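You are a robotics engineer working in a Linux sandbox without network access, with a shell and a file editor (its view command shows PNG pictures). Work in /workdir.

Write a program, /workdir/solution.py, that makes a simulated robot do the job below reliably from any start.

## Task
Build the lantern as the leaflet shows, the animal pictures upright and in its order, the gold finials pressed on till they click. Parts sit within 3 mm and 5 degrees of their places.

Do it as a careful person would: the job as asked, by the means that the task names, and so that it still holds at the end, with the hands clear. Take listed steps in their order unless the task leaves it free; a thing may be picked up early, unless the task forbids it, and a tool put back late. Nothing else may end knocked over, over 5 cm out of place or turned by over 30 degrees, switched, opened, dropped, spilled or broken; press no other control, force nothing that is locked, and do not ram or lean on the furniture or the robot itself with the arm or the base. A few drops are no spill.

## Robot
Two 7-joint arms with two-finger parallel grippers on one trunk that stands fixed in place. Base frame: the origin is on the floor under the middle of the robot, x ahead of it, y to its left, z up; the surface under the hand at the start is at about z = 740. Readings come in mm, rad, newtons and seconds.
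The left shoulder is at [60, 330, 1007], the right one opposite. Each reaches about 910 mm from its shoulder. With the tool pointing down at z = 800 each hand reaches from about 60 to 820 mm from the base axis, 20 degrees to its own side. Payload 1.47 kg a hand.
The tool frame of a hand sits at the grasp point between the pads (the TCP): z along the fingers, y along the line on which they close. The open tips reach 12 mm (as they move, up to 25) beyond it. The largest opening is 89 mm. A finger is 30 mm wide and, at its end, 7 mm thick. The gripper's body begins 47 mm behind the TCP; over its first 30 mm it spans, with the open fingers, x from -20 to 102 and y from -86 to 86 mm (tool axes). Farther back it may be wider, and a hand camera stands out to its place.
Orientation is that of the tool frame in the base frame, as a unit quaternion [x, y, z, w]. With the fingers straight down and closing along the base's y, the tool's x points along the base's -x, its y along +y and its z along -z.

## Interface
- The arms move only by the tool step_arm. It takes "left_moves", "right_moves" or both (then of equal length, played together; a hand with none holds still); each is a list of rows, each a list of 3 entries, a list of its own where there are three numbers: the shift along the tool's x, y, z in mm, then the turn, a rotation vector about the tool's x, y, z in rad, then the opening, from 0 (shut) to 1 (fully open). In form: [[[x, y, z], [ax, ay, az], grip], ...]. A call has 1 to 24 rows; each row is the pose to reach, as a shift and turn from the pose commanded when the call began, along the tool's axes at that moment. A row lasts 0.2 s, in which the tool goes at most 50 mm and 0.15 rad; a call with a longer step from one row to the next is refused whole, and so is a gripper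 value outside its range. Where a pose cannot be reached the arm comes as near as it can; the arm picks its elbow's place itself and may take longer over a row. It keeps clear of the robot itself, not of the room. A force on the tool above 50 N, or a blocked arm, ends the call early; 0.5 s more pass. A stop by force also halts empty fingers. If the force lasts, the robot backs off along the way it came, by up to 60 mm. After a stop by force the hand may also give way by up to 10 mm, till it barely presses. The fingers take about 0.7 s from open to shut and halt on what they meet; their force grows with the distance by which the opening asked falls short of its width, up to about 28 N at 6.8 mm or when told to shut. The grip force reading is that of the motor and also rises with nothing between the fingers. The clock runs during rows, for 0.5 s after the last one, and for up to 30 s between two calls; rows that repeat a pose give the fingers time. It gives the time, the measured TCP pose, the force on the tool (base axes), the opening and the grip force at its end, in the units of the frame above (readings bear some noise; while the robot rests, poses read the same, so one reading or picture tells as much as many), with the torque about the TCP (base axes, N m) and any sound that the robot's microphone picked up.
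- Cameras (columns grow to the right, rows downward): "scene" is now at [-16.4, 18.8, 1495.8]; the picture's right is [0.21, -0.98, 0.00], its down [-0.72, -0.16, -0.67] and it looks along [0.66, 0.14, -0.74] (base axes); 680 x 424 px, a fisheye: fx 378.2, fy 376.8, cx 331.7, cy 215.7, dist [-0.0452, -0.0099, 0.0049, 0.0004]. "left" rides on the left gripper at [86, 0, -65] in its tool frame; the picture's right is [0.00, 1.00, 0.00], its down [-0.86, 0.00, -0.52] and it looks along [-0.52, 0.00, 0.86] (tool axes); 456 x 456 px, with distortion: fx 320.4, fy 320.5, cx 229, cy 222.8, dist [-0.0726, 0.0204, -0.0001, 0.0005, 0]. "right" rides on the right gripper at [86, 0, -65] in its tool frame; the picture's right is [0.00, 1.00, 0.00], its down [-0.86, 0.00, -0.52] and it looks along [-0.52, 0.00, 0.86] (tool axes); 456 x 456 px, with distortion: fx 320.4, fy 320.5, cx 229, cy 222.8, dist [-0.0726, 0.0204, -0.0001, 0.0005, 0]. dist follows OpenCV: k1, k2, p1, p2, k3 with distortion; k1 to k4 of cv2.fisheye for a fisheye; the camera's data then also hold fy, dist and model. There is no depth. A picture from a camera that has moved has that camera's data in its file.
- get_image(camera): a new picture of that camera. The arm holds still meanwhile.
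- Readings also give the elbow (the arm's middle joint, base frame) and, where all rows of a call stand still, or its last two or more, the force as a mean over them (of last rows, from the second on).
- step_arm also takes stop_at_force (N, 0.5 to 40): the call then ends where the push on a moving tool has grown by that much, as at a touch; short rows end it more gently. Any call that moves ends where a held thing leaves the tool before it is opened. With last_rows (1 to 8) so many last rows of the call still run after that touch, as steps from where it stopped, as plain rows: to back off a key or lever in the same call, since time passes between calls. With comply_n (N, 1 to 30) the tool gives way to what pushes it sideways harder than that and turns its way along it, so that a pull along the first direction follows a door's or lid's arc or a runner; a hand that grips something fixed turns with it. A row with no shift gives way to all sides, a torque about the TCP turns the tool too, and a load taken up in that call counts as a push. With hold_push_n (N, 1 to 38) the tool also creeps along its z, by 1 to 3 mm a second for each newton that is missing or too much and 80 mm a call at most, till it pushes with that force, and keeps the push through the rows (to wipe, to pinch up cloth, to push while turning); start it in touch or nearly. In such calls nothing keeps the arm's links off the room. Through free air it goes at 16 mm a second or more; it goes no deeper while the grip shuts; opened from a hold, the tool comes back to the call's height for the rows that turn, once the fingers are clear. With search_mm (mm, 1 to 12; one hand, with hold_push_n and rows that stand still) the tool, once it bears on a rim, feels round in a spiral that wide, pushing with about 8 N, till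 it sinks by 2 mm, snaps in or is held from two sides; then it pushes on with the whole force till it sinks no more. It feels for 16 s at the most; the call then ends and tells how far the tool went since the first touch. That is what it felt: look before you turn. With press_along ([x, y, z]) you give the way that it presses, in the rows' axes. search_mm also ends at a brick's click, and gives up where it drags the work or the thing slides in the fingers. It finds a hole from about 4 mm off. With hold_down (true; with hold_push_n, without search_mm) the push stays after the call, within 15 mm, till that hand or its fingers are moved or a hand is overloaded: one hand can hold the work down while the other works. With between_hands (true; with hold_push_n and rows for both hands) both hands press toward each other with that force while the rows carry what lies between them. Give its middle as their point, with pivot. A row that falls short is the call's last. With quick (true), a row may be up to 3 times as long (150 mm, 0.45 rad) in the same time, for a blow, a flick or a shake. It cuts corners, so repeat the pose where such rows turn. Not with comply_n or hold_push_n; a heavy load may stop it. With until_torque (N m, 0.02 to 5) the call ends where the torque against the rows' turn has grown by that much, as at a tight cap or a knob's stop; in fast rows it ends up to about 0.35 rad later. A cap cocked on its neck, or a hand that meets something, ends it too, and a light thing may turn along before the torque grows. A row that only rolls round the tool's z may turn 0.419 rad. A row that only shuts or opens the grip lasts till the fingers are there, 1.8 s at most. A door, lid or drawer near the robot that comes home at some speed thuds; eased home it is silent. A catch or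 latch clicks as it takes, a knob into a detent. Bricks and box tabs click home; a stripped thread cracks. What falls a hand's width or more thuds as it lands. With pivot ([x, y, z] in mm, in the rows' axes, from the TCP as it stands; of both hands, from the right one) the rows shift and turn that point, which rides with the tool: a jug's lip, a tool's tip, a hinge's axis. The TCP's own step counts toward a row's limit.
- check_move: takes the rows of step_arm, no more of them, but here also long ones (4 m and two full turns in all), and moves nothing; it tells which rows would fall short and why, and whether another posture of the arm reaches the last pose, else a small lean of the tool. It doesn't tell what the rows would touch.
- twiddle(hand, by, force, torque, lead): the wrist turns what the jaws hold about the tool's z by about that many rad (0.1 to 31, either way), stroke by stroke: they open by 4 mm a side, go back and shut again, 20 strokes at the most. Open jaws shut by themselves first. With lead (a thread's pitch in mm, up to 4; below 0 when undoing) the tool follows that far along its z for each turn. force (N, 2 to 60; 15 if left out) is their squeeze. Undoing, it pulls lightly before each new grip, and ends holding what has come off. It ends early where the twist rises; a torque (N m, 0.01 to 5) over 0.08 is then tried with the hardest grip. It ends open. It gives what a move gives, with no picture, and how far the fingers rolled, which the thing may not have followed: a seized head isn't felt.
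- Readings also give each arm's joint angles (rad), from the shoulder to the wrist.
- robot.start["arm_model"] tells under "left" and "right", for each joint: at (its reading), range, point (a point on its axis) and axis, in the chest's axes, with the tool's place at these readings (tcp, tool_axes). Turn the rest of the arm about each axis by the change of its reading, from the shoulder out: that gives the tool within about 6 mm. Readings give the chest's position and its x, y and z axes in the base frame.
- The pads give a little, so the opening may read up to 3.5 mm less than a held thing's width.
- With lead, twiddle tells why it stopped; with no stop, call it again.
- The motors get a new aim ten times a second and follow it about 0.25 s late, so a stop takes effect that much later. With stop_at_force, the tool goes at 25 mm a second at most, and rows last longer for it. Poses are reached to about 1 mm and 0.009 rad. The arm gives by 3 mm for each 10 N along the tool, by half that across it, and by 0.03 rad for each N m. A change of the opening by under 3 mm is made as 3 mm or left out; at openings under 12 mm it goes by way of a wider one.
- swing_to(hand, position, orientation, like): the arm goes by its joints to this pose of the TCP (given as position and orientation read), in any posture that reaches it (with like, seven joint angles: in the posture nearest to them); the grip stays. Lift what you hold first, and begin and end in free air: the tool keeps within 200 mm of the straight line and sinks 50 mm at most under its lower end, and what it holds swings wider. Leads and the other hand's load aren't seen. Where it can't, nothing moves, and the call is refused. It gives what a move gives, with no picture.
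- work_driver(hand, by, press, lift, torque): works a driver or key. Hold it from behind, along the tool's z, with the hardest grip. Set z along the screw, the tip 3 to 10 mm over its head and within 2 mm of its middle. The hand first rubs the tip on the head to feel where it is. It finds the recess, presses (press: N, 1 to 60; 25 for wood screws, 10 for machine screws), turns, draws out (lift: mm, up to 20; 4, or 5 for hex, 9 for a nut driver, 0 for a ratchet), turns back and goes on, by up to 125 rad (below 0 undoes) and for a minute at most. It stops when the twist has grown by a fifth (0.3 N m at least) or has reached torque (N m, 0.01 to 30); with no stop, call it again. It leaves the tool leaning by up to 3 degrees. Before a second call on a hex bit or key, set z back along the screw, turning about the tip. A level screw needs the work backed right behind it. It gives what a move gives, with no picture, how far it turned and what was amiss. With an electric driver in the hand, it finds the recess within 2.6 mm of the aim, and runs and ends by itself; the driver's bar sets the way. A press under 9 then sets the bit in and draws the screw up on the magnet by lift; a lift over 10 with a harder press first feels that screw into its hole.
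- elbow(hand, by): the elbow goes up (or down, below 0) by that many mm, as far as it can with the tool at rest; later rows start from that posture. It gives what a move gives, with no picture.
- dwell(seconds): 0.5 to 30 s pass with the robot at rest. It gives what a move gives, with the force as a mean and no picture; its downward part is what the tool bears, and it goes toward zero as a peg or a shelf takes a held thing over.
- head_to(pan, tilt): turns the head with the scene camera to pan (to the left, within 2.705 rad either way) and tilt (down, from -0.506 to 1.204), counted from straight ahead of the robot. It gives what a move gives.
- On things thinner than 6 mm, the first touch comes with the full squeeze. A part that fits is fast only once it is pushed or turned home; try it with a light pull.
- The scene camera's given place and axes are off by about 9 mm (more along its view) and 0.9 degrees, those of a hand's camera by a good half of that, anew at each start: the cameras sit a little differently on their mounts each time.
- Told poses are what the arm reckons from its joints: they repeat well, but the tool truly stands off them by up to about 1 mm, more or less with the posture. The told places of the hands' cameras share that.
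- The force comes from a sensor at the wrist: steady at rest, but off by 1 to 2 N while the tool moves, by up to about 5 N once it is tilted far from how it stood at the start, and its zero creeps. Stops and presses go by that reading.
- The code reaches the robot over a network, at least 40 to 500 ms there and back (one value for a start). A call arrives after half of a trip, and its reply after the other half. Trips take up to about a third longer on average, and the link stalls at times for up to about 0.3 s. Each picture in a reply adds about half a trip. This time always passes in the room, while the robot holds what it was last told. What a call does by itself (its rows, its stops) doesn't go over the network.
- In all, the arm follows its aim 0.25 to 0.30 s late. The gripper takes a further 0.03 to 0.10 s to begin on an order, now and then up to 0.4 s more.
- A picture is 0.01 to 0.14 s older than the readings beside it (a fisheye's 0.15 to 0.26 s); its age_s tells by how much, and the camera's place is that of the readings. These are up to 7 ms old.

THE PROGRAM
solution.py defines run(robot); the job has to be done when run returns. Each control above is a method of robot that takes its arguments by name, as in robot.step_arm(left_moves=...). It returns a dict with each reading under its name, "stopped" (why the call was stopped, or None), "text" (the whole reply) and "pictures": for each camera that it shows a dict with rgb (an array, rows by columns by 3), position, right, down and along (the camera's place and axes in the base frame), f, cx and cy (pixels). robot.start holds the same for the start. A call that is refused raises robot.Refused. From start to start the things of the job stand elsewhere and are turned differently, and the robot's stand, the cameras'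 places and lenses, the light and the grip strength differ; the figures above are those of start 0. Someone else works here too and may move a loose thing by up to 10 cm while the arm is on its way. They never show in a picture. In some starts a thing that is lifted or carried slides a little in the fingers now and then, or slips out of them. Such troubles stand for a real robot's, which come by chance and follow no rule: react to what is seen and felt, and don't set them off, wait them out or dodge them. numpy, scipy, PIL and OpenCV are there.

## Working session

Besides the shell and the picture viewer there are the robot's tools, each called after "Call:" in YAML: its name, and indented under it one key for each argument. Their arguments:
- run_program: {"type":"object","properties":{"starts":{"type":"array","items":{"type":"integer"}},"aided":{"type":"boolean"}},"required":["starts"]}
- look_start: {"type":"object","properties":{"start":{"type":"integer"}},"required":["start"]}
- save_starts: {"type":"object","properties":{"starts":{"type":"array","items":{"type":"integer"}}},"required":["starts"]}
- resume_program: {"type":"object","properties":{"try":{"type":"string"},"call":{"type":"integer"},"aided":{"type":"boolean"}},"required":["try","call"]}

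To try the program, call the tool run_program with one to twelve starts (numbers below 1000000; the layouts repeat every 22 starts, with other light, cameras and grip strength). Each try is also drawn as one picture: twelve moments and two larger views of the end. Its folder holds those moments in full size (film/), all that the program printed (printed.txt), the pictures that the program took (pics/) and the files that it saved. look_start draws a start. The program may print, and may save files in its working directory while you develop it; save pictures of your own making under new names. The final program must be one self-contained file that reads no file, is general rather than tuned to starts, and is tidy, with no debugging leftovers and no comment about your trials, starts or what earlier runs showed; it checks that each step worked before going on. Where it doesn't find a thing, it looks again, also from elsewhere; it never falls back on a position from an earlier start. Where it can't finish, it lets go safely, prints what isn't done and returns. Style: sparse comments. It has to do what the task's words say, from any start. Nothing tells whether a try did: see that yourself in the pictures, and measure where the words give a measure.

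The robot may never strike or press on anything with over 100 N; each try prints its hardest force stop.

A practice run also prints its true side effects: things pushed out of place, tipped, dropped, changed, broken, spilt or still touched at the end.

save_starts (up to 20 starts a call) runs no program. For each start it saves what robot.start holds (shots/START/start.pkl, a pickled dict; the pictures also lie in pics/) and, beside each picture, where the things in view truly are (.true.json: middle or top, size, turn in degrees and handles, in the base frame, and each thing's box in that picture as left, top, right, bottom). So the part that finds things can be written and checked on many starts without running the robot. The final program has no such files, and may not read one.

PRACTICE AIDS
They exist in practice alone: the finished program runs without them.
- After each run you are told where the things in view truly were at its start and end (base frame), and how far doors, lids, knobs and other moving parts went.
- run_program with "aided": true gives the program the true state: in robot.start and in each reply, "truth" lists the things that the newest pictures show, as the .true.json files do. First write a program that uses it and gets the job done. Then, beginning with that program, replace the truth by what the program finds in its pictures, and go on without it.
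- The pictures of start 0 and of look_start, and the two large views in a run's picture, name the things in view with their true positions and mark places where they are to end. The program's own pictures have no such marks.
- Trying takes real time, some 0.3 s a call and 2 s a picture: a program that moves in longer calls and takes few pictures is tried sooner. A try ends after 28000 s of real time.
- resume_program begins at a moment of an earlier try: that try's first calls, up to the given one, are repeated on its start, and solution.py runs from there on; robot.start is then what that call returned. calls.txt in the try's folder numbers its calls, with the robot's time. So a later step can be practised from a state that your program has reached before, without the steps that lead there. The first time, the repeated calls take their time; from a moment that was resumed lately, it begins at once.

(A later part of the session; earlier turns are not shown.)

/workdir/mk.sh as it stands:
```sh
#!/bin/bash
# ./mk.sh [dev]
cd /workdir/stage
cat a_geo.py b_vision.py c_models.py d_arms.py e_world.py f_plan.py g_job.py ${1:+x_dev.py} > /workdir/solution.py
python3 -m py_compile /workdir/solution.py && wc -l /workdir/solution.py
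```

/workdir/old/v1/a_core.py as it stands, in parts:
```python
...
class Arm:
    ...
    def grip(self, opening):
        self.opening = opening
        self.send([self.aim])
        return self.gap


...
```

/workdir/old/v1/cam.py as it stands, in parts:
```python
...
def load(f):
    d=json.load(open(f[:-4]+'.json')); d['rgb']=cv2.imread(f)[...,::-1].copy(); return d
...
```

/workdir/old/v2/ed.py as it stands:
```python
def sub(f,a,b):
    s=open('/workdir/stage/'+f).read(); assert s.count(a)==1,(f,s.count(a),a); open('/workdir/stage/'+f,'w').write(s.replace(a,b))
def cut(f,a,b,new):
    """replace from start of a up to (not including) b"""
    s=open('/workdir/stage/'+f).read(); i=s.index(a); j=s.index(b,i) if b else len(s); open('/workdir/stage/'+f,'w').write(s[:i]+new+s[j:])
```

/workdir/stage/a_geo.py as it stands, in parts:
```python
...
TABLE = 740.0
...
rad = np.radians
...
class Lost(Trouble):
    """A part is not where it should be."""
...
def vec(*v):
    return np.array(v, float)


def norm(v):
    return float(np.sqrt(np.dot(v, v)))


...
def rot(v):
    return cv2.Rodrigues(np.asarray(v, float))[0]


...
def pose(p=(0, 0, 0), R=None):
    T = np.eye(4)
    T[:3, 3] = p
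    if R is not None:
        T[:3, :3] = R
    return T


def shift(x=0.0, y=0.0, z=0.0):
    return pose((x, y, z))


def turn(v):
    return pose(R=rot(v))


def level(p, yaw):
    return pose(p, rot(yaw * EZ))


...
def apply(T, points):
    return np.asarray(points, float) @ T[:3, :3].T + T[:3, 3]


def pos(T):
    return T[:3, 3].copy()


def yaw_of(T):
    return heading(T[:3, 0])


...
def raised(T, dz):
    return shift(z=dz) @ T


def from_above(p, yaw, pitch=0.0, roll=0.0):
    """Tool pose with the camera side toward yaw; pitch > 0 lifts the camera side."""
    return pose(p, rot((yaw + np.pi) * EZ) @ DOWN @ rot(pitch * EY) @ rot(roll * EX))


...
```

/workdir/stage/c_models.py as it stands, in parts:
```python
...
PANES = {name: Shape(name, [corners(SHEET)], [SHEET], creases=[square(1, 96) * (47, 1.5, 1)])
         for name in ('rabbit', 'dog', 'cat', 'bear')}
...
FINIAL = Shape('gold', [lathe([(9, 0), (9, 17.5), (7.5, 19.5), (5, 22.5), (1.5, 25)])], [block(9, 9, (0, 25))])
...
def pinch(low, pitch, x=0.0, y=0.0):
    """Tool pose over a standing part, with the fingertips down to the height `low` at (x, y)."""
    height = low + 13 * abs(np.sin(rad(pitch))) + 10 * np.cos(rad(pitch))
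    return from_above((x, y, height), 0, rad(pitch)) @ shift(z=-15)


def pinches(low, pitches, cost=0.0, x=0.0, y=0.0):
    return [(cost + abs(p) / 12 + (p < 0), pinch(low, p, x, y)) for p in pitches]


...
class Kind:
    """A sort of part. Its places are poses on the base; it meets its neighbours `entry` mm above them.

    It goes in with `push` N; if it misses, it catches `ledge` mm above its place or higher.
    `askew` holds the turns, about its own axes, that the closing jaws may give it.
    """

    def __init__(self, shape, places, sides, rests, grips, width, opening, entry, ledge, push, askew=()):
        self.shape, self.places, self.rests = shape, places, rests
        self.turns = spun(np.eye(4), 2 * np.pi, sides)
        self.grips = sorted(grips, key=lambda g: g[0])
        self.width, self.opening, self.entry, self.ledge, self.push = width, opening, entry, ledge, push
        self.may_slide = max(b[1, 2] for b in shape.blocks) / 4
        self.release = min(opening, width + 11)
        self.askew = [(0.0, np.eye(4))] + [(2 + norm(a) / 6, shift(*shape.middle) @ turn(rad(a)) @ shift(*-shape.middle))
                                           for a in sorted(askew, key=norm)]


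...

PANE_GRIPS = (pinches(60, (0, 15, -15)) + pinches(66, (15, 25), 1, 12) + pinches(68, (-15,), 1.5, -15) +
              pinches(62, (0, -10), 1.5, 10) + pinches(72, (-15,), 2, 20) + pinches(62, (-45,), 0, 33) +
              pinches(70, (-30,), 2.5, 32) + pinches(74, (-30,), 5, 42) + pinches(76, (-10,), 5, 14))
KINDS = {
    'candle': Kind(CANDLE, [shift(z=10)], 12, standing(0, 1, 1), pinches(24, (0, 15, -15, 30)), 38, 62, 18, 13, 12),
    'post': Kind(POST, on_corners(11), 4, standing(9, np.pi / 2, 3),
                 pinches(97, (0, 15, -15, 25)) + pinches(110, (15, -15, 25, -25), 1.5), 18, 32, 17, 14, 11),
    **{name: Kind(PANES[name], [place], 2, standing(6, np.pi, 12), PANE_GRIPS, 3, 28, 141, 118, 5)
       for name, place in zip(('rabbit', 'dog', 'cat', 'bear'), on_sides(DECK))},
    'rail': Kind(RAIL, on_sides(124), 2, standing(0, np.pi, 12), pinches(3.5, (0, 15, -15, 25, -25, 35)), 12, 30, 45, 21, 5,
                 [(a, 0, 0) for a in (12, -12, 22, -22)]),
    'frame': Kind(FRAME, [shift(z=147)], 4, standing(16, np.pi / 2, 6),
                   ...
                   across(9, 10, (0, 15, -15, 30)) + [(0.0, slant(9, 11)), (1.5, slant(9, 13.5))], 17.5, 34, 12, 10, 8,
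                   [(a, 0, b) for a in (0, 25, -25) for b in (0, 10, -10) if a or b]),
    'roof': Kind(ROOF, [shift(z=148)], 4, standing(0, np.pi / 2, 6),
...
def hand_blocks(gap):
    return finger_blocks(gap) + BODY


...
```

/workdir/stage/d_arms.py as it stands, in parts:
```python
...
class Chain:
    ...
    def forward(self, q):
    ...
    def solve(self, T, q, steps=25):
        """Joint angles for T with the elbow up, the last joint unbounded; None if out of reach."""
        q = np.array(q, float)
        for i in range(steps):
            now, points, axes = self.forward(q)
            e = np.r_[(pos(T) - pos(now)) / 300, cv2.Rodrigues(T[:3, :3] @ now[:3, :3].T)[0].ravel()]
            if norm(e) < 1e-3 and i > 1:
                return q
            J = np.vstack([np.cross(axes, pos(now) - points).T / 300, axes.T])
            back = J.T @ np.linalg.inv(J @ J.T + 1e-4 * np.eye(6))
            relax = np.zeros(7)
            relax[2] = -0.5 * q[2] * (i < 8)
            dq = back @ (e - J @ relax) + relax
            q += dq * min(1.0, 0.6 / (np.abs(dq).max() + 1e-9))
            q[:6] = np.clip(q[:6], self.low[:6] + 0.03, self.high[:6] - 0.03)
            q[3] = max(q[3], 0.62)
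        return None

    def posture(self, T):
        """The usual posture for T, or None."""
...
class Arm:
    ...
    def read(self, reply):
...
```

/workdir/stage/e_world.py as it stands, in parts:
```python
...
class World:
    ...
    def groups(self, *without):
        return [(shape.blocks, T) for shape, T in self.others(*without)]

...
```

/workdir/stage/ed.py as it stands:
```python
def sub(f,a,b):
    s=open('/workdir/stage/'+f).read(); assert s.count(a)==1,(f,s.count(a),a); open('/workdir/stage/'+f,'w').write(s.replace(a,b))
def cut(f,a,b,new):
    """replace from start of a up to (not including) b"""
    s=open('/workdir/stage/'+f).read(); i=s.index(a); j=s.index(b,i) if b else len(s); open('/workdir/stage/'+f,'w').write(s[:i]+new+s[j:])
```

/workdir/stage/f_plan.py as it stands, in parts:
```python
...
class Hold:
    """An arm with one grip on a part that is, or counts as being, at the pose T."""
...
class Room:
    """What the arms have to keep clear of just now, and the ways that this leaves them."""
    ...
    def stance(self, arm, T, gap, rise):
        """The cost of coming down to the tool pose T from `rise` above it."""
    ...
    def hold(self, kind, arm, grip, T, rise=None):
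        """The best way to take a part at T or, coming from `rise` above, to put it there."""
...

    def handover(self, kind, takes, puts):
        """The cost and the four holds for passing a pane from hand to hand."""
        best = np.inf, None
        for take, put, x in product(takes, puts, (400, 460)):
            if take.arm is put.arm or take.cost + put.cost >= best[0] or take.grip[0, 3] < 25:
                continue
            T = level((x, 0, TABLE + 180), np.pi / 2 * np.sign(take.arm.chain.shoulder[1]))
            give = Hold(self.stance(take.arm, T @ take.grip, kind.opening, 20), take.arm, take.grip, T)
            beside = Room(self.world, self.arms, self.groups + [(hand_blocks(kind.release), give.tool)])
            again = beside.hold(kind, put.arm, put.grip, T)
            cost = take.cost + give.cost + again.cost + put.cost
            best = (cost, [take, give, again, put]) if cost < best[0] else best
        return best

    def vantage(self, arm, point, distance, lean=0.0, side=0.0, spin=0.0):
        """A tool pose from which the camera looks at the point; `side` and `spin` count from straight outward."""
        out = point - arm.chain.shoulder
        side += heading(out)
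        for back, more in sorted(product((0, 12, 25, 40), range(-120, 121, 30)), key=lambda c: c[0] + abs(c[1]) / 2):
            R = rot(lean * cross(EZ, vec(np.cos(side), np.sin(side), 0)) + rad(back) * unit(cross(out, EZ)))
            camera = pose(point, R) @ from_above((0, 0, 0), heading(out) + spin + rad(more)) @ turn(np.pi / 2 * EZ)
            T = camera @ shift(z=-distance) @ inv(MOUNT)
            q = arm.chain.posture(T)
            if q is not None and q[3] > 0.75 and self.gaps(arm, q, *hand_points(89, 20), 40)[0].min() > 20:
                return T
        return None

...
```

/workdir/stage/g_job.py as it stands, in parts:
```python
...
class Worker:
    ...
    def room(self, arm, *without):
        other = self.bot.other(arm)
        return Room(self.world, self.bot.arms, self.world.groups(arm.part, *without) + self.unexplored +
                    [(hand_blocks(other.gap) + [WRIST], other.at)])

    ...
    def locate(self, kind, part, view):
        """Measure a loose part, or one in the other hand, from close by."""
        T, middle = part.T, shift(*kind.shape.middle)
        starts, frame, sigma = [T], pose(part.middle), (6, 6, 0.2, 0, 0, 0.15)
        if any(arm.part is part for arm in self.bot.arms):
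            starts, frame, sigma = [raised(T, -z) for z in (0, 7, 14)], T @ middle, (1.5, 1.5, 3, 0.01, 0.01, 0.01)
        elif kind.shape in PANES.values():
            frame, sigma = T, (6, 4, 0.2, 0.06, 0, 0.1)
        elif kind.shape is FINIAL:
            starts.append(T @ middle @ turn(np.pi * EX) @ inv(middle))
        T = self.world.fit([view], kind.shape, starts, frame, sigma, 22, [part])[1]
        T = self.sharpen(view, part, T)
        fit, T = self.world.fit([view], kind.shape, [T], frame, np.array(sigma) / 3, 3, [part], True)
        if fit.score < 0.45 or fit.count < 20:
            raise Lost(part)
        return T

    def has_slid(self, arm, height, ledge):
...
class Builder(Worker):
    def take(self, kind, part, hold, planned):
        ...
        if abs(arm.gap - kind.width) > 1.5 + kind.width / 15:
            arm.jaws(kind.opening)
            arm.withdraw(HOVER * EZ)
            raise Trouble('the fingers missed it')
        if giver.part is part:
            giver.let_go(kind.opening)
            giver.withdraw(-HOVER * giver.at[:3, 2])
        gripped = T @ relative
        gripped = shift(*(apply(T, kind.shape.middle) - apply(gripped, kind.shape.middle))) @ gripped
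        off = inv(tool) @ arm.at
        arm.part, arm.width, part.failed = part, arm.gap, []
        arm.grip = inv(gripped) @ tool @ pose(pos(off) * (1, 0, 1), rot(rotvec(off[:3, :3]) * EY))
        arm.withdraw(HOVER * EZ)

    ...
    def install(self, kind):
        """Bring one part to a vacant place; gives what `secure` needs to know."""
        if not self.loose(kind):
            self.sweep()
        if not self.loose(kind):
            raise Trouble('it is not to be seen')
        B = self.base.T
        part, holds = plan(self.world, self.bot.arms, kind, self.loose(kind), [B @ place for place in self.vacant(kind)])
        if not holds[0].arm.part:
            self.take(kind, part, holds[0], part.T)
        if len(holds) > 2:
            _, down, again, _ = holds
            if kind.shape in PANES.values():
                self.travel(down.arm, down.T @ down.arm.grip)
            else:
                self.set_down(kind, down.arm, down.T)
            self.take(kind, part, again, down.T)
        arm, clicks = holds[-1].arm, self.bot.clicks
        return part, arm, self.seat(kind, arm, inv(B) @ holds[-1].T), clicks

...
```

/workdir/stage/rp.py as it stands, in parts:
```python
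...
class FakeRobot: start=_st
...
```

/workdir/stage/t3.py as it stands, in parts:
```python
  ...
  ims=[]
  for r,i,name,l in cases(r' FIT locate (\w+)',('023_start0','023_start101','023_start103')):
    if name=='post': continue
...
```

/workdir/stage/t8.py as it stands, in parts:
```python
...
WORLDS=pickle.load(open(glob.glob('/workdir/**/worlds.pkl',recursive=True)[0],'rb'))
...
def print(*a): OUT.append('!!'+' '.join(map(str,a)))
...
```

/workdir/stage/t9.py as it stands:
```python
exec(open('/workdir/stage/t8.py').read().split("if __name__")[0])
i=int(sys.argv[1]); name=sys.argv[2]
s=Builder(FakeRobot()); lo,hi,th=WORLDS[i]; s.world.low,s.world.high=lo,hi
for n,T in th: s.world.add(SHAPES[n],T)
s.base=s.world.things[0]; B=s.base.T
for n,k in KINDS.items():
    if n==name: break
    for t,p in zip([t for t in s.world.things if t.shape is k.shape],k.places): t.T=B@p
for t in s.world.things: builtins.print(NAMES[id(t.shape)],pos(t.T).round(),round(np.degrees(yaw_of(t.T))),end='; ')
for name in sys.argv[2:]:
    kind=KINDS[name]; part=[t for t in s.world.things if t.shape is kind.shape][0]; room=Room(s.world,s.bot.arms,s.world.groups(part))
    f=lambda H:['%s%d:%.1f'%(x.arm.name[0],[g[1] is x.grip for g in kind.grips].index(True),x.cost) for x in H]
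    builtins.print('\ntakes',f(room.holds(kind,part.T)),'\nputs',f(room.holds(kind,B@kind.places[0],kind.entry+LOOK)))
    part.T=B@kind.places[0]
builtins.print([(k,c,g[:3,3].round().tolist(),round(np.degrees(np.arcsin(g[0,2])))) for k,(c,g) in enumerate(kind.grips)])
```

Call:
look_start:
  start: 9

```text
time_s: 0.0
left_position: [452.8, 665.0, 991.4]
left_orientation: [0.0, 1.0, 0.0, 0.0]
left_force: [0.0, 0.0, 0.0]
left_moment: [0.0, 0.0, 0.0]
left_finger_gap: 88.8
left_grasp_force: 0.1
left_joint angles: [-0.649, 0.14, -0.061, 1.801, 0.009, 1.199, 2.429]
left_elbow: [131.9, 388.8, 1290.0]
right_position: [433.3, -161.7, 1024.5]
right_orientation: [0.001, 1.0, 0.0, -0.001]
right_force: [0.0, 0.0, 0.0]
right_moment: [0.0, 0.0, 0.0]
right_finger_gap: 88.8
right_grasp_force: 0.0
right_joint angles: [1.447, -0.391, -0.88, 2.108, -0.309, 1.304, -2.449]
right_elbow: [90.0, -415.0, 1291.2]
chest position: [0.1, -0.2, 1007.0]
chest axes: [[1.0, -0.0002, 0.0], [0.0002, 1.0, 0.0], [0.0, 0.0, 1.0]]
head pan, tilt: [0.007, 1.004]
pictures: runs/028_start9/pics/000_scene.png, runs/028_start9/pics/000_right.png, runs/028_start9/pics/000_left.png
```

View /workdir/runs/028_start9/pics/000_scene.png

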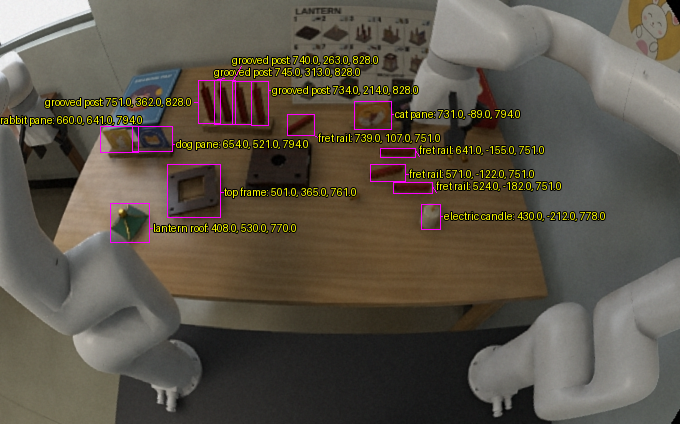

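```bash
cd /workdir/stage; cat > t10.py <<'E'
exec(open('/workdir/stage/t8.py').read().split("if __name__")[0])
for i in range(22):
    lo,hi,th=WORLDS[i]; B=th[0][1]
    builtins.print(i,pos(B)[:2].round(),'lo y',round(lo[1]),[(n[:3],*pos(T)[:2].round().astype(int).tolist(),round(np.degrees(yaw_of(T)))%180) for n,T in th if n in PANES and pos(T)[1]<0 or n in('LEAFLET',)])
E
python3 t10.py
```

```text
0 [539. 198.] lo y -456 [('LEA', 800, 107, 1), ('bea', 598, -165, 87), ('cat', 604, -48, 91)]
1 [540. 100.] lo y -548 [('LEA', 796, 67, 176), ('bea', 674, -270, 94), ('cat', 664, -151, 94)]
2 [541. 201.] lo y -448 [('LEA', 795, 34, 0), ('bea', 650, -163, 102), ('cat', 627, -46, 103)]
3 [540. 100.] lo y -540 [('LEA', 805, 33, 0), ('bea', 730, -285, 94), ('cat', 723, -166, 94)]
4 [539. 201.] lo y -440 [('LEA', 806, 77, 2), ('bea', 667, -202, 95), ('cat', 655, -82, 94)]
5 [540.  50.] lo y -592 [('LEA', 792, -53, 4), ('bea', 708, -306, 85), ('cat', 718, -187, 86)]
6 [540. 150.] lo y -492 [('LEA', 787, 38, 174), ('bea', 686, -185, 82), ('cat', 700, -68, 81)]
7 [539. 150.] lo y -496 [('LEA', 810, 41, 178), ('bea', 617, -219, 81), ('cat', 636, -101, 80)]
8 [540. 150.] lo y -492 [('LEA', 802, 126, 3), ('bea', 615, -148, 75), ('cat', 646, -32, 75)]
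9 [590. 150.] lo y -500 [('LEA', 845, -73, 1), ('bea', 762, -206, 105), ('cat', 732, -89, 106)]
10 [540. 200.] lo y -444 [('LEA', 770, 20, 7), ('bea', 696, -178, 90), ('cat', 694, -59, 89)]
11 [589. 149.] lo y -492 [('LEA', 849, 127, 178), ('bea', 670, -237, 75), ('cat', 700, -123, 75)]
12 [540. 150.] lo y -496 [('LEA', 810, 55, 2), ('bea', 622, -120, 91), ('cat', 622, -2, 91)]
13 [540. 200.] lo y -448 [('LEA', 816, 16, 0), ('bea', 655, -170, 90), ('cat', 657, -50, 90)]
14 [591. 150.] lo y -492 [('LEA', 849, 84, 1), ('bea', 714, -219, 91), ('cat', 713, -100, 90)]
15 [590. 100.] lo y -544 [('LEA', 824, -81, 177), ('bea', 727, -247, 91), ('cat', 726, -129, 92)]
16 [539. 100.] lo y -548 [('LEA', 774, 101, 0), ('bea', 657, -289, 99), ('cat', 639, -170, 97)]
17 [540.  50.] lo y -596 [('LEA', 792, -41, 0), ('bea', 663, -321, 92), ('cat', 659, -202, 92)]
18 [540. 101.] lo y -536 [('LEA', 810, -61, 3), ('bea', 580, -315, 59), ('cat', 639, -212, 60)]
19 [539.  51.] lo y -588 [('LEA', 802, -37, 1), ('bea', 662, -319, 90), ('cat', 662, -200, 93)]
20 [540. 100.] lo y -540 [('LEA', 804, -42, 0), ('bea', 660, -270, 92), ('cat', 660, -150, 89)]
21 [539. 151.] lo y -488 [('LEA', 779, 59, 1), ('bea', 567, -197, 74), ('cat', 600, -81, 75)]
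```

```bash
cd /workdir; grep -h "FIT locate \(rabbit\|dog\|cat\|bear\)" runs/02[5-7]*/log.txt | sed 's/  */ /g; s/FIT locate//; s/swell [^ ]*//' | head -30; cd stage; cat > t10.py <<'E'
exec(open('/workdir/stage/t8.py').read().split("if __name__")[0])
s=Builder(FakeRobot()); a=s.bot.arms[1]; c=a.chain
builtins.print(c.shoulder)
for lean in (0,3,6):
  out=[]
  for z in (800,831,860,906,930):
    best=None
    for r in range(640,780,2):
        T=pose((60+r*np.cos(.25),-330+r*np.sin(.25),z),rot(rad(-lean)*vec(-np.sin(.25),np.cos(.25),0)))@from_above((0,0,0),1.8)
        q=c.posture(T)
        if q is not None: best=(z,r,round(q[3],2))
    out.append(best)
  builtins.print(lean,out)
q=vec(0,0.3,0,1,0,1,0)
builtins.print([(e,round(norm(c.forward(vec(0,.3,0,e,0,1,0))[1][4]-c.forward(q)[1][1]),1)) for e in (0.2,0.3,0.4,0.5,0.62,0.75,0.85)])
E
python3 t10.py; python3 -c "
import json;d=json.load(open('/workdir/shots/0/pics/000_scene.true.json'));print([t for t in (d['things'] if isinstance(d,dict) else d) if 'pane' in t['name']][:2])" | cut -c1-700
```

```text
  rabbit 0.90 135 moved [ 3.6 1.6 -0.1] deg [-2.9 -0. 0.2]  ERR [-0.2 1.7 -0.1]
  rabbit 0.95 216 moved [ 0. -1. -0.] deg [ 0.5 -0. 0.3]  ERR [-0.1 0.3 -0.1]
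  dog 0.97 145 moved [ 2.1 -2.4 -0. ] deg [-2.1 -0. 0.3]  ERR [-0.1 -2.1 -0. ]
  dog 0.84 146 moved [-0. 0.6 0. ] deg [-0.4 0. -0.3]  ERR [ 0. 0.2 -0. ]
  cat 0.95 144 moved [-1.1 -2.2 -0. ] deg [-1.6 0. 0.2]  ERR [-1.2 -2.4 -0. ]
  cat 0.85 160 moved [-0. 0.1 -0. ] deg [-0.2 0. -0.1]  ERR [-0.3 0.1 -0. ]
  bear 0.94 124 moved [ 2.7 2.2 -0.1] deg [-2.9 -0. -0.2]  ERR [ 1. 1.7 -0.1]
  bear 0.87 157 moved [0.1 0.1 0. ] deg [-0.1 -0. 0.3]  ERR [ 1. 1. -0.1]
  rabbit 0.95 145 moved [ 4.4 1.7 -0. ] deg [-1.8 0. 0.7]  ERR [ 1.3 -0.9 -0. ]
  rabbit 0.90 202 moved [0.2 0.7 0. ] deg [-0.3 -0. 0.1]  ERR [ 0.8 -0.7 -0. ]
  dog 0.84 184 moved [ 2.3 0.8 -0.1] deg [-3.2 0. 0.7]  ERR [ 0.7 -1.5 -0.1]
  dog 0.92 221 moved [0. 0.5 0. ] deg [-0.1 0. -0.2]  ERR [ 0.8 -1. -0.1]
  cat 0.93 124 moved [-1.2 -0.5 -0. ] deg [-2. -0. -1.1]  ERR [-1.2 -1.4 -0. ]
  cat 0.86 183 moved [-0.2 -0.2 0. ] deg [-0. -0. 0.2]  ERR [-1. -1.6 -0. ]
  bear 0.96 155 moved [-1.9 0.9 -0. ] deg [-2.3 0. 0.4]  ERR [-0.8 0.1 -0. ]
  bear 0.88 175 moved [ 0.1 -0. -0. ] deg [-0. 0. -0.]  ERR [-0.7 -0.4 -0. ]
  bear 0.71 142 moved [-0.1 -0.7 0.1] deg [1.3 0.1 1. ]  ERR [0.6 5.3 0.4]
  bear 0.81 163 moved [0.2 0. 0. ] deg [ 0. -0. -0.]  ERR [ 0.7 -0.2 0.5]
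  rabbit 0.91 131 moved [ 3.1 -1.5 -0. ] deg [-2. 0. 0.6]  ERR [-0.5 -2.7 -0. ]
  rabbit 0.95 177 moved [ 0.1 -0.1 0. ] deg [-0.2 -0. 0.1]  ERR [ 0.2 -0.7 -0. ]
  dog 0.96 139 moved [ 2. -0.6 -0.1] deg [-2.3 0. -0.2]  ERR [-0.1 -0.9 -0.1]
  dog 0.87 151 moved [-0.2 -0.1 0. ] deg [-0.2 0. -0.4]  ERR [ 0. -0.2 -0. ]
  cat 0.97 118 moved [ 1.2 -1. -0. ] deg [-1.3 0. 0.8]  ERR [-1. -1. -0.]
  cat 0.94 174 moved [ 0.2 -0.2 0. ] deg [-0.1 0. -0.3]  ERR [-0.4 -0.8 -0. ]
  bear 0.93 114 moved [-1.7 -1.9 0. ] deg [0.1 0. 0.8]  ERR [-1.9 -0.2 0. ]
  bear 0.84 169 moved [-0.1 -0.5 -0. ] deg [-0.1 0. 0. ]  ERR [-2. -0.7 -0. ]
[  60.  -330.2 1007. ]
0 [(800, 718, np.float64(0.67)), (831, 716, np.float64(0.65)), (860, 712, np.float64(0.65)), (906, 704, np.float64(0.63)), (930, 698, np.float64(0.62))]
3 [(800, 732, np.float64(0.64)), (831, 730, np.float64(0.63)), (860, 726, np.float64(0.64)), (906, 718, np.float64(0.62)), (930, 712, np.float64(0.62))]
6 [(800, 744, np.float64(0.66)), (831, 742, np.float64(0.66)), (860, 740, np.float64(0.62)), (906, 730, np.float64(0.66)), (930, 726, np.float64(0.62))]
[(0.2, 645.6), (0.3, 648.0), (0.4, 648.8), (0.5, 648.0), (0.62, 644.9), (0.75, 639.0), (0.85, 632.6)]
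[{'name': 'rabbit pane', 'centre': [625.0, 685.0, 794.0], 'size': [94.0, 3.0, 96.0], 'yaw': -79.0, 'tilt': 2, 'foot_top_z': [746.0, 842.0], 'box': [136, 167, 172, 190]}, {'name': 'dog pane', 'centre': [648.0, 567.0, 794.0], 'size': [94.0, 3.0, 96.0], 'yaw': -79.0, 'tilt': 2, 'foot_top_z': [746.0, 842.0], 'box': [170, 168, 209, 191]}]
```

```bash
cd /workdir/stage && cat > /tmp/e3.py <<'E'
from ed import *
sub('c_models.py','''    `askew` holds the turns, about its own axes, that the closing jaws may give it.''','''    `askew` holds the turns, about its own axes at the height `pivot`, that the closing jaws may give it.''')
sub('c_models.py','push, askew=()):','push, askew=(), pivot=0):')
sub('c_models.py','''(2 + norm(a) / 6, shift(*shape.middle) @ turn(rad(a)) @ shift(*-shape.middle))''','''(2 + norm(a) / 6, shift(z=pivot) @ turn(rad(a)) @ shift(z=-pivot))''')
sub('c_models.py','3, 28, 141, 118, 5)','3, 28, 141, 118, 5,\n                  [(2.3, 0, 0), (-2.3, 0, 0)])')
sub('c_models.py','(12, -12, 22, -22)])','(12, -12, 22, -22)], 11)')
sub('c_models.py','if a or b])','if a or b], 12.5)')
sub('c_models.py','pinches(76, (-10,), 5, 14))','pinches(76, (-10,), 5, 14) +\n              pinches(68, (33,), 2, 24) + pinches(68, (40,), 2.5, 34))')
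sub('d_arms.py','max(q[3], 0.62)','max(q[3], 0.54)')
sub('g_job.py','''        gripped = shift(*(apply(T, kind.shape.middle) - apply(gripped, kind.shape.middle))) @ gripped
''','''        gripped = raised(gripped, (apply(T, kind.shape.middle) - apply(gripped, kind.shape.middle))[2])
''')
sub('g_job.py','''            raise Lost(part)
        return T
''','''            raise Lost(part)
        return T if held or kind.shape is FINIAL else level(pos(T), yaw_of(T))
''')
sub('g_job.py','''        if any(arm.part is part for arm in self.bot.arms):
''','''        held = any(arm.part is part for arm in self.bot.arms)
        if held:
''')
E
PYTHONPATH=. python3 /tmp/e3.py; python3 t9.py 9 cat bear | tail -6 | cut -c1-600
```

```text
takes ['l9:2.4', 'l12:3.0', 'l11:3.1', 'r0:3.1', 'r1:3.6', 'l10:3.7', 'r2:3.9', 'r3:4.1', 'r4:4.1', 'l14:4.2', 'r5:4.6', 'r6:4.7', 'r7:4.9', 'r8:5.4', 'r10:5.4', 'r11:6.0', 'r13:6.7', 'r12:9.5'] 
puts ['l0:0.0', 'l2:0.8', 'l4:1.1', 'l7:1.9', 'l5:6.2', 'l13:7.4']

takes ['r0:3.1', 'r1:3.3', 'r2:3.8', 'r3:3.8', 'r4:3.9', 'r10:4.2', 'r5:4.2', 'r6:4.4', 'r11:4.5', 'r7:4.7', 'r8:5.0', 'r12:6.2', 'r9:6.4', 'r13:6.4', 'r14:7.8'] 
puts ['l0:0.0', 'l2:0.8', 'l4:1.1', 'l7:1.9', 'l5:6.2', 'l13:7.4']
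[(0, 0.0, [0.0, 0.0, 85.0], 0), (1, 1.25, [-4.0, 0.0, 88.0], 15), (2, 1.5, [10.0, 0.0, 87.0], 0), (3, 2.25, [4.0, -0.0, 88.0], -15), (4, 2.25, [8.0, 0.0, 94.0], 15), (5, 3.0833333333333335, [6.0, 0.0, 94.0], 25), (6, 3.3333333333333335, [13.0, -0.0, 89.0], -10), (7, 3.75, [-11.0, -0.0, 96.0], -15), (8, 4.25, [24.0, -0.0, 100.0], -15), (9, 4.75, [44.0, -0.0, 89.0], -45), (10, 4.75, [16.0, 0.0, 96.0], 33), (11, 5.833333333333334, [24.0, 0.0, 96.0], 40), (12, 6.0, [40.0, -0.0, 98.0], -30), (13, 6.833333333333333, [17.0, -0.0, 103.0], -10), (14, 8.5, [50.0, -0.0, 102.0], -30)]
```

```bash
cd /workdir/stage && cat > t10.py <<'E'
src=open('/workdir/stage/t9.py').read().split("for t in s.world.things: builtins")[0]
exec(src)
for name in ('cat','bear'):
    kind=KINDS[name]; part=[t for t in s.world.things if t.shape is kind.shape][0]; room=Room(s.world,s.bot.arms,s.world.groups(part)); a=s.bot.arms[1]
    for low in (68,76):
      for pitch in (33,40,48,-33,-40,-48):
        o=[]
        for x in (15,22,30,38):
            g=pinch(low,pitch,x*np.sign(pitch))
            o.append('%4.1f/%4.1f/%4.1f'%(room.hold(kind,a,g,part.T).cost,room.hold(kind,a,g,B@kind.places[0],166).cost,room.hold(kind,a,g,B@kind.places[0],60).cost))
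        builtins.print(name,low,pitch,o)
    part.T=B@kind.places[0]
E
python3 t10.py 9 cat;  OMP_NUM_THREADS=1 python3 t8.py 9 11
```

```text
cat 68 33 [' 3.2/ inf/ inf', ' 3.1/ inf/ inf', ' 3.0/ inf/ inf', ' 2.9/ inf/ inf']
cat 68 40 [' 3.4/ inf/ inf', ' 3.2/ inf/ inf', ' 3.1/ inf/ inf', ' 3.0/ inf/ inf']
cat 68 48 [' 3.8/ inf/ inf', ' 3.6/ inf/ inf', ' 3.4/ inf/ inf', ' 3.3/ inf/ inf']
cat 68 -33 [' inf/ inf/ inf', ' inf/ inf/ inf', ' inf/ inf/ inf', ' inf/ inf/ inf']
cat 68 -40 [' inf/ inf/ inf', ' inf/ inf/ inf', ' inf/ inf/ inf', ' inf/ inf/ inf']
cat 68 -48 [' inf/ inf/ inf', ' inf/ inf/ inf', ' inf/ inf/ inf', ' inf/ inf/ inf']
cat 76 33 [' 3.3/ inf/ inf', ' 3.2/ inf/ 3.5', ' 3.1/ inf/ inf', ' 3.0/ inf/ inf']
cat 76 40 [' 3.5/ inf/ inf', ' 3.4/ inf/ inf', ' 3.2/ inf/ inf', ' 3.1/ inf/ inf']
cat 76 48 [' 3.9/ inf/ inf', ' 3.7/ inf/ inf', ' 3.5/ inf/ inf', ' 3.3/ inf/ inf']
cat 76 -33 [' inf/ inf/ inf', ' inf/ inf/ 3.5', ' inf/ inf/ inf', ' inf/ inf/ inf']
cat 76 -40 [' inf/ inf/ inf', ' inf/ inf/ inf', ' inf/ inf/ inf', ' inf/ inf/ inf']
cat 76 -48 [' inf/ inf/ inf', ' inf/ inf/ inf', ' inf/ inf/ inf', ' inf/ inf/ inf']
bear 68 33 [' 2.7/ inf/ inf', ' 2.7/ inf/ inf', ' 1.7/ inf/ inf', ' 1.6/ inf/ inf']
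bear 68 40 [' 2.8/ inf/ inf', ' 1.8/ inf/ inf', ' 1.6/ inf/ inf', ' 1.5/ inf/ inf']
bear 68 48 [' 3.0/ inf/ inf', ' 2.9/ inf/ inf', ' 1.7/ inf/ inf', ' 1.5/ inf/ inf']
bear 68 -33 [' 2.7/ inf/ inf', ' 2.7/ inf/ inf', ' 1.7/ inf/ inf', ' 1.6/ inf/ inf']
bear 68 -40 [' 2.8/ inf/ inf', ' 1.8/ inf/ inf', ' 1.6/ inf/ inf', ' 1.5/ inf/ inf']
bear 68 -48 [' 3.0/ inf/ inf', ' 2.9/ inf/ inf', ' 1.7/ inf/ inf', ' 1.5/ inf/ inf']
bear 76 33 [' 2.8/ inf/ inf', ' 2.8/ 3.5/ 3.5', ' 2.7/ inf/ inf', ' 2.7/ inf/ inf']
bear 76 40 [' 2.9/ inf/ inf', ' 2.8/ inf/ inf', ' 2.7/ inf/ inf', ' 1.7/ inf/ inf']
bear 76 48 [' 3.1/ inf/ inf', ' 3.0/ inf/ inf', ' 2.9/ inf/ inf', ' 1.7/ inf/ inf']
bear 76 -33 [' 2.8/ inf/ inf', ' 2.8/ 3.5/ 3.5', ' 2.7/ inf/ inf', ' 2.7/ inf/ inf']
bear 76 -40 [' 2.9/ inf/ inf', ' 2.8/ inf/ inf', ' 2.7/ inf/ inf', ' 1.7/ inf/ inf']
bear 76 -48 [' 3.1/ inf/ inf', ' 3.0/ inf/ inf', ' 2.9/ inf/ inf', ' 1.7/ inf/ inf']
9 (590,149) 30s !!cat: no grip reaches it|!!FAIL no grip reaches it|!!not built in: 1 x cat, 1 x bear, 4 x rail, 1 x frame, 4 x finial, 1 x roof
11 (589,148) 67s cat r14:5>l13:7|bea r9:2>l2:1|fin l0:0>l2:4|fin r4:1>r2:4|fin r4:1>l5:2|fin l1:14>l5:2
```

```bash
cd /workdir/stage && cat > /tmp/e3.py <<'E'
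from ed import *
sub('c_models.py','pinches(76, (-10,), 5, 14) +\n              pinches(68, (33,), 2, 24) + pinches(68, (40,), 2.5, 34))','pinches(76, (-10,), 5, 14))')
sub('c_models.py','pinches(74, (-30,), 5, 42)','pinches(74, (-30, -22), 5, 42)')
E
PYTHONPATH=. python3 /tmp/e3.py; python3 t9.py 9 cat bear | tail -6 | cut -c1-600;  OMP_NUM_THREADS=1 python3 t8.py 9 11
```

```text
takes ['l9:2.4', 'l10:3.0', 'r0:3.1', 'r1:3.6', 'r2:3.9', 'l12:4.0', 'r3:4.1', 'r4:4.1', 'l13:4.2', 'r5:4.6', 'r6:4.7', 'r7:4.9', 'r8:5.4', 'r11:6.7', 'r12:7.8', 'r10:9.5'] 
puts ['l0:0.0', 'l2:0.8', 'l4:1.1', 'l7:1.9', 'l5:6.2', 'l11:7.4']

takes ['r0:3.1', 'r1:3.3', 'r2:3.8', 'r3:3.8', 'r4:3.9', 'r5:4.2', 'r6:4.4', 'r7:4.7', 'r8:5.0', 'r10:6.2', 'r9:6.4', 'r11:6.4', 'r12:7.1', 'r13:7.8'] 
puts ['l0:0.0', 'l2:0.8', 'l4:1.1', 'l7:1.9', 'l5:6.2', 'l11:7.4']
[(0, 0.0, [0.0, 0.0, 85.0], 0), (1, 1.25, [-4.0, 0.0, 88.0], 15), (2, 1.5, [10.0, 0.0, 87.0], 0), (3, 2.25, [4.0, -0.0, 88.0], -15), (4, 2.25, [8.0, 0.0, 94.0], 15), (5, 3.0833333333333335, [6.0, 0.0, 94.0], 25), (6, 3.3333333333333335, [13.0, -0.0, 89.0], -10), (7, 3.75, [-11.0, -0.0, 96.0], -15), (8, 4.25, [24.0, -0.0, 100.0], -15), (9, 4.75, [44.0, -0.0, 89.0], -45), (10, 6.0, [40.0, -0.0, 98.0], -30), (11, 6.833333333333333, [17.0, -0.0, 103.0], -10), (12, 7.833333333333333, [48.0, -0.0, 102.0], -22), (13, 8.5, [50.0, -0.0, 102.0], -30)]
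9 (590,149) 35s !!cat: no grip reaches it|!!FAIL no grip reaches it|!!not built in: 1 x cat, 1 x bear, 4 x rail, 1 x frame, 4 x finial, 1 x roof
11 (589,148) 70s cat r13:5>l11:7|bea r9:2>l2:1|fin l0:0>l2:4|fin r4:1>r2:4|fin r4:1>l5:2|fin l1:14>l5:2
```

```bash
cd /workdir/stage && cat > /tmp/e3.py <<'E'
from ed import *
sub('c_models.py','pinches(74, (-30, -22), 5, 42)','pinches(74, (-30,), 5, 42)')
sub('c_models.py','PANE_GRIPS = (','END_GRIP = pinch(62, -45, 33)\nPANE_GRIPS = (')
sub('c_models.py','pinches(62, (-45,), 0, 33) +','[(4.75, END_GRIP)] +')
cut('f_plan.py','    def handover(','    def vantage(','''    def passing(self, kind, giver, receiver):
        """The two holds for passing a pane from one hand's grip to the other's."""
        options = []
        for x in (400, 460):
            T = level((x, 0, TABLE + 180), np.pi / 2 * np.sign(giver.arm.chain.shoulder[1]))
            give = Hold(self.stance(giver.arm, T @ giver.grip, kind.opening, 20), giver.arm, giver.grip, T)
            beside = Room(self.world, self.arms, self.groups + [(hand_blocks(kind.release), give.tool)])
            options.append([give, beside.hold(kind, receiver.arm, receiver.grip, T)])
        return min(options, key=lambda pair: pair[0].cost + pair[1].cost)

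    def handover(self, kind, takes, puts):
        """The cost and the holds for passing a pane, taken by its end, to the other hand and maybe back."""
        best = np.inf, None
        for take, put in product(takes, puts):
            if take.cost + put.cost < best[0] and take.grip[0, 3] > 25:
                helper = [Hold(0.0, arm, END_GRIP, None) for arm in self.arms if arm not in (take.arm, put.arm)]
                hands = [take, *helper, put]
                holds = [take, *(h for a, b in zip(hands, hands[1:]) for h in self.passing(kind, a, b)), put]
                cost = sum(h.cost for h in holds) + 4 * len(helper)
                best = (cost, holds) if cost < best[0] else best
        return best

''')
sub('g_job.py','''        if len(holds) > 2:
            _, down, again, _ = holds
''','''        for down, again in zip(holds[1::2], holds[2::2]):
''')
E
PYTHONPATH=. python3 /tmp/e3.py; OMP_NUM_THREADS=1 python3 t8.py 9 11 14 6; cd ..; ./mk.sh dev
```

```text
9 (590,149) 59s cat l9:2>r9:0>l2:1|bea r9:6>l2:1|fin r5:5|fin r0:0>l2:4|fin l9:1>l5:2
11 (589,148) 73s cat r12:5>l11:7|bea r9:2>l2:1|fin l0:0>l2:4|fin r4:1>r2:4|fin r4:1>l5:2|fin l1:14>l5:2
14 (590,149) 95s cat l9:2>r9:0>l2:1|bea r9:2>l2:1|rai l2:5|fin l0:0>l2:4|fin l0:0>r2:4
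6 (540,150) 88s cat r5:6|bea r5:6|fin l0:0>l5:2|fin l0:0>r2:4|fin l6:1>l5:2
1819 /workdir/solution.py
```

Call:
run_program:
  starts: [9,103,0]
  aided: true

```text
start 9: the program ran to its end; ended at 988 s after 610 calls; force stops 0; side effects: none; picture: runs/029_start9/film.png
truly, at the start (base frame, mm): electric candle middle [430.0, -212.0, 778.0], turned -99.0 degrees; grooved post middle [751.0, 362.0, 828.0], turned -97.0 degrees; grooved post middle [745.0, 313.0, 828.0], turned -97.0 degrees; grooved post middle [740.0, 263.0, 828.0], turned -97.0 degrees; grooved post middle [734.0, 214.0, 828.0], turned -97.0 degrees; rabbit pane middle [660.0, 641.0, 794.0], turned -93.0 degrees; fret rail middle [571.0, -122.0, 751.0], turned -71.0 degrees; dog pane middle [654.0, 521.0, 794.0], turned -93.0 degrees; fret rail middle [641.0, -155.0, 751.0], turned -89.0 degrees; cat pane middle [731.0, -89.0, 794.0], turned -75.0 degrees; fret rail middle [739.0, 107.0, 751.0], turned -46.0 degrees; bear pane middle [762.0, -205.0, 794.0], turned -75.0 degrees; fret rail middle [524.0, -182.0, 751.0], turned 92.0 degrees; top frame middle [501.0, 365.0, 761.0], turned -75.0 degrees; lantern roof middle [408.0, 530.0, 770.0], turned 66.0 degrees; gold finial middle [633.0, -342.0, 749.0], turned -173.0 degrees
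truly, at the end (base frame, mm): grooved post middle [538.0, 98.0, 830.0], turned -90.0 degrees; grooved post middle [538.0, 202.0, 830.0], turned -180.0 degrees; grooved post middle [642.0, 202.0, 830.0], turned 180.0 degrees; grooved post middle [642.0, 98.0, 830.0], turned -90.0 degrees; rabbit pane middle [538.0, 150.0, 816.0], turned -90.0 degrees; fret rail middle [571.0, -122.0, 751.0], turned -71.0 degrees; fret rail middle [641.0, -155.0, 751.0], turned -89.0 degrees; cat pane middle [382.0, 50.0, 741.0], turned 0.0 degrees; fret rail middle [739.0, 107.0, 751.0], turned -46.0 degrees; bear pane middle [762.0, -205.0, 794.0], turned -74.0 degrees; fret rail middle [524.0, -182.0, 751.0], turned 92.0 degrees; top frame middle [501.0, 365.0, 761.0], turned -75.0 degrees; lantern roof middle [408.0, 530.0, 770.0], turned 66.0 degrees; gold finial middle [495.0, -41.0, 749.0], turned 109.0 degrees
cat: it lies otherwise than it seemed
cat: it does not go in
cat: it went astray
cat: it went astray
cat: it went astray
cat: it went astray
cat: it went astray
cat: it went astray
cat: it went astray
cat: it went astray
giving up: it went astray
not built in: 1 x cat, 1 x bear, 4 x rail, 1 x frame, 4 x finial, 1 x roof

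start 103: the program ran to its end; ended at 1246 s after 630 calls; force stops 0; side effects: none; picture: runs/029_start103/film.png
truly, at the start (base frame, mm): electric candle middle [649.0, -290.0, 778.0], turned -116.0 degrees; grooved post middle [730.0, 309.0, 828.0], turned -92.0 degrees; grooved post middle [729.0, 259.0, 828.0], turned -92.0 degrees; grooved post middle [727.0, 209.0, 828.0], turned -92.0 degrees; grooved post middle [726.0, 159.0, 828.0], turned -92.0 degrees; rabbit pane middle [677.0, 559.0, 794.0], turned -83.0 degrees; fret rail middle [787.0, -174.0, 751.0], turned -86.0 degrees; dog pane middle [691.0, 439.0, 794.0], turned -83.0 degrees; fret rail middle [523.0, -125.0, 751.0], turned -115.0 degrees; cat pane middle [727.0, -128.0, 794.0], turned -89.0 degrees; fret rail middle [426.0, 50.0, 751.0], turned -135.0 degrees; bear pane middle [729.0, -248.0, 794.0], turned -89.0 degrees; fret rail middle [584.0, -211.0, 751.0], turned -90.0 degrees; top frame middle [469.0, 276.0, 761.0], turned -87.0 degrees; lantern roof middle [563.0, 433.0, 770.0], turned -103.0 degrees; gold finial middle [620.0, -346.0, 749.0], turned -161.0 degrees
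truly, at the end (base frame, mm): grooved post middle [538.0, 152.0, 830.0], turned -180.0 degrees; grooved post middle [642.0, 48.0, 830.0], turned 180.0 degrees; grooved post middle [642.0, 152.0, 830.0], turned -180.0 degrees; grooved post middle [538.0, 48.0, 830.0], turned -91.0 degrees; rabbit pane middle [538.0, 100.0, 816.0], turned -90.0 degrees; fret rail middle [538.0, 100.0, 875.0], turned -90.0 degrees; top frame middle [590.0, 100.0, 892.0], turned 180.0 degrees; lantern roof middle [590.0, 100.0, 920.0], turned -180.0 degrees; gold finial middle [538.0, 48.0, 910.0], turned 82.0 degrees; gold finial middle [642.0, 48.0, 910.0], turned -164.0 degrees; gold finial middle [642.0, 152.0, 910.0], turned 74.0 degrees; gold finial middle [538.0, 152.0, 910.0], turned 151.0 degrees
finial: the fingers missed it
finial: it went astray
finial: it went astray
the lantern is built

start 0: the program ran to its end; ended at 896 s after 518 calls; force stops 0; side effects: none; picture: runs/029_start0/film.png
truly, at the start (base frame, mm): electric candle middle [666.0, 199.0, 778.0], turned 113.0 degrees; grooved post middle [693.0, 441.0, 828.0], turned -85.0 degrees; grooved post middle [698.0, 391.0, 828.0], turned -85.0 degrees; grooved post middle [702.0, 341.0, 828.0], turned -85.0 degrees; grooved post middle [707.0, 292.0, 828.0], turned -85.0 degrees; rabbit pane middle [625.0, 685.0, 794.0], turned -79.0 degrees; fret rail middle [475.0, -93.0, 751.0], turned 3.0 degrees; dog pane middle [648.0, 567.0, 794.0], turned -79.0 degrees; fret rail middle [477.0, -202.0, 751.0], turned 171.0 degrees; cat pane middle [605.0, -45.0, 794.0], turned -93.0 degrees; fret rail middle [617.0, -308.0, 751.0], turned 125.0 degrees; bear pane middle [599.0,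 -165.0, 794.0], turned -93.0 degrees; fret rail middle [493.0, -8.0, 751.0], turned 175.0 degrees; top frame middle [483.0, 436.0, 761.0], turned -99.0 degrees; lantern roof middle [396.0, 673.0, 770.0], turned 4.0 degrees; gold finial middle [413.0, 271.0, 749.0], turned -57.0 degrees
truly, at the end (base frame, mm): electric candle middle [541.0, 199.0, 788.0], turned 90.0 degrees; grooved post middle [716.0, 107.0, 749.0], turned 8.0 degrees; grooved post middle [486.0, 155.0, 777.0], turned 157.0 degrees; grooved post middle [663.0, 162.0, 764.0], turned 0.0 degrees; grooved post middle [592.0, 252.0, 830.0], turned -180.0 degrees; rabbit pane middle [625.0, 685.0, 794.0], turned -79.0 degrees; fret rail middle [475.0, -93.0, 751.0], turned 3.0 degrees; dog pane middle [648.0, 567.0, 794.0], turned -79.0 degrees; fret rail middle [477.0, -202.0, 751.0], turned 171.0 degrees; cat pane middle [605.0, -45.0, 794.0], turned -93.0 degrees; fret rail middle [617.0, -308.0, 751.0], turned 125.0 degrees; bear pane middle [599.0, -165.0, 794.0], turned -93.0 degrees; fret rail middle [493.0, -8.0, 751.0], turned 175.0 degrees; top frame middle [483.0, 436.0, 761.0], turned -99.0 degrees; lantern roof middle [396.0, 673.0, 770.0], turned 4.0 degrees; gold finial middle [413.0, 271.0, 749.0], turned -57.0 degrees
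it is not at its place
it is not at its place
it is not at its place
post: it is not to be seen
post: it is not to be seen
post: it is not to be seen
post: it is not to be seen
post: it is not to be seen
post: it is not to be seen
post: it is not to be seen
post: it is not to be seen
post: it is not to be seen
post: it is not to be seen
giving up: it is not to be seen
not built in: 3 x post, 1 x rabbit, 1 x dog, 1 x cat, 1 x bear, 4 x rail, 1 x frame, 4 x finial, 1 x roof
```

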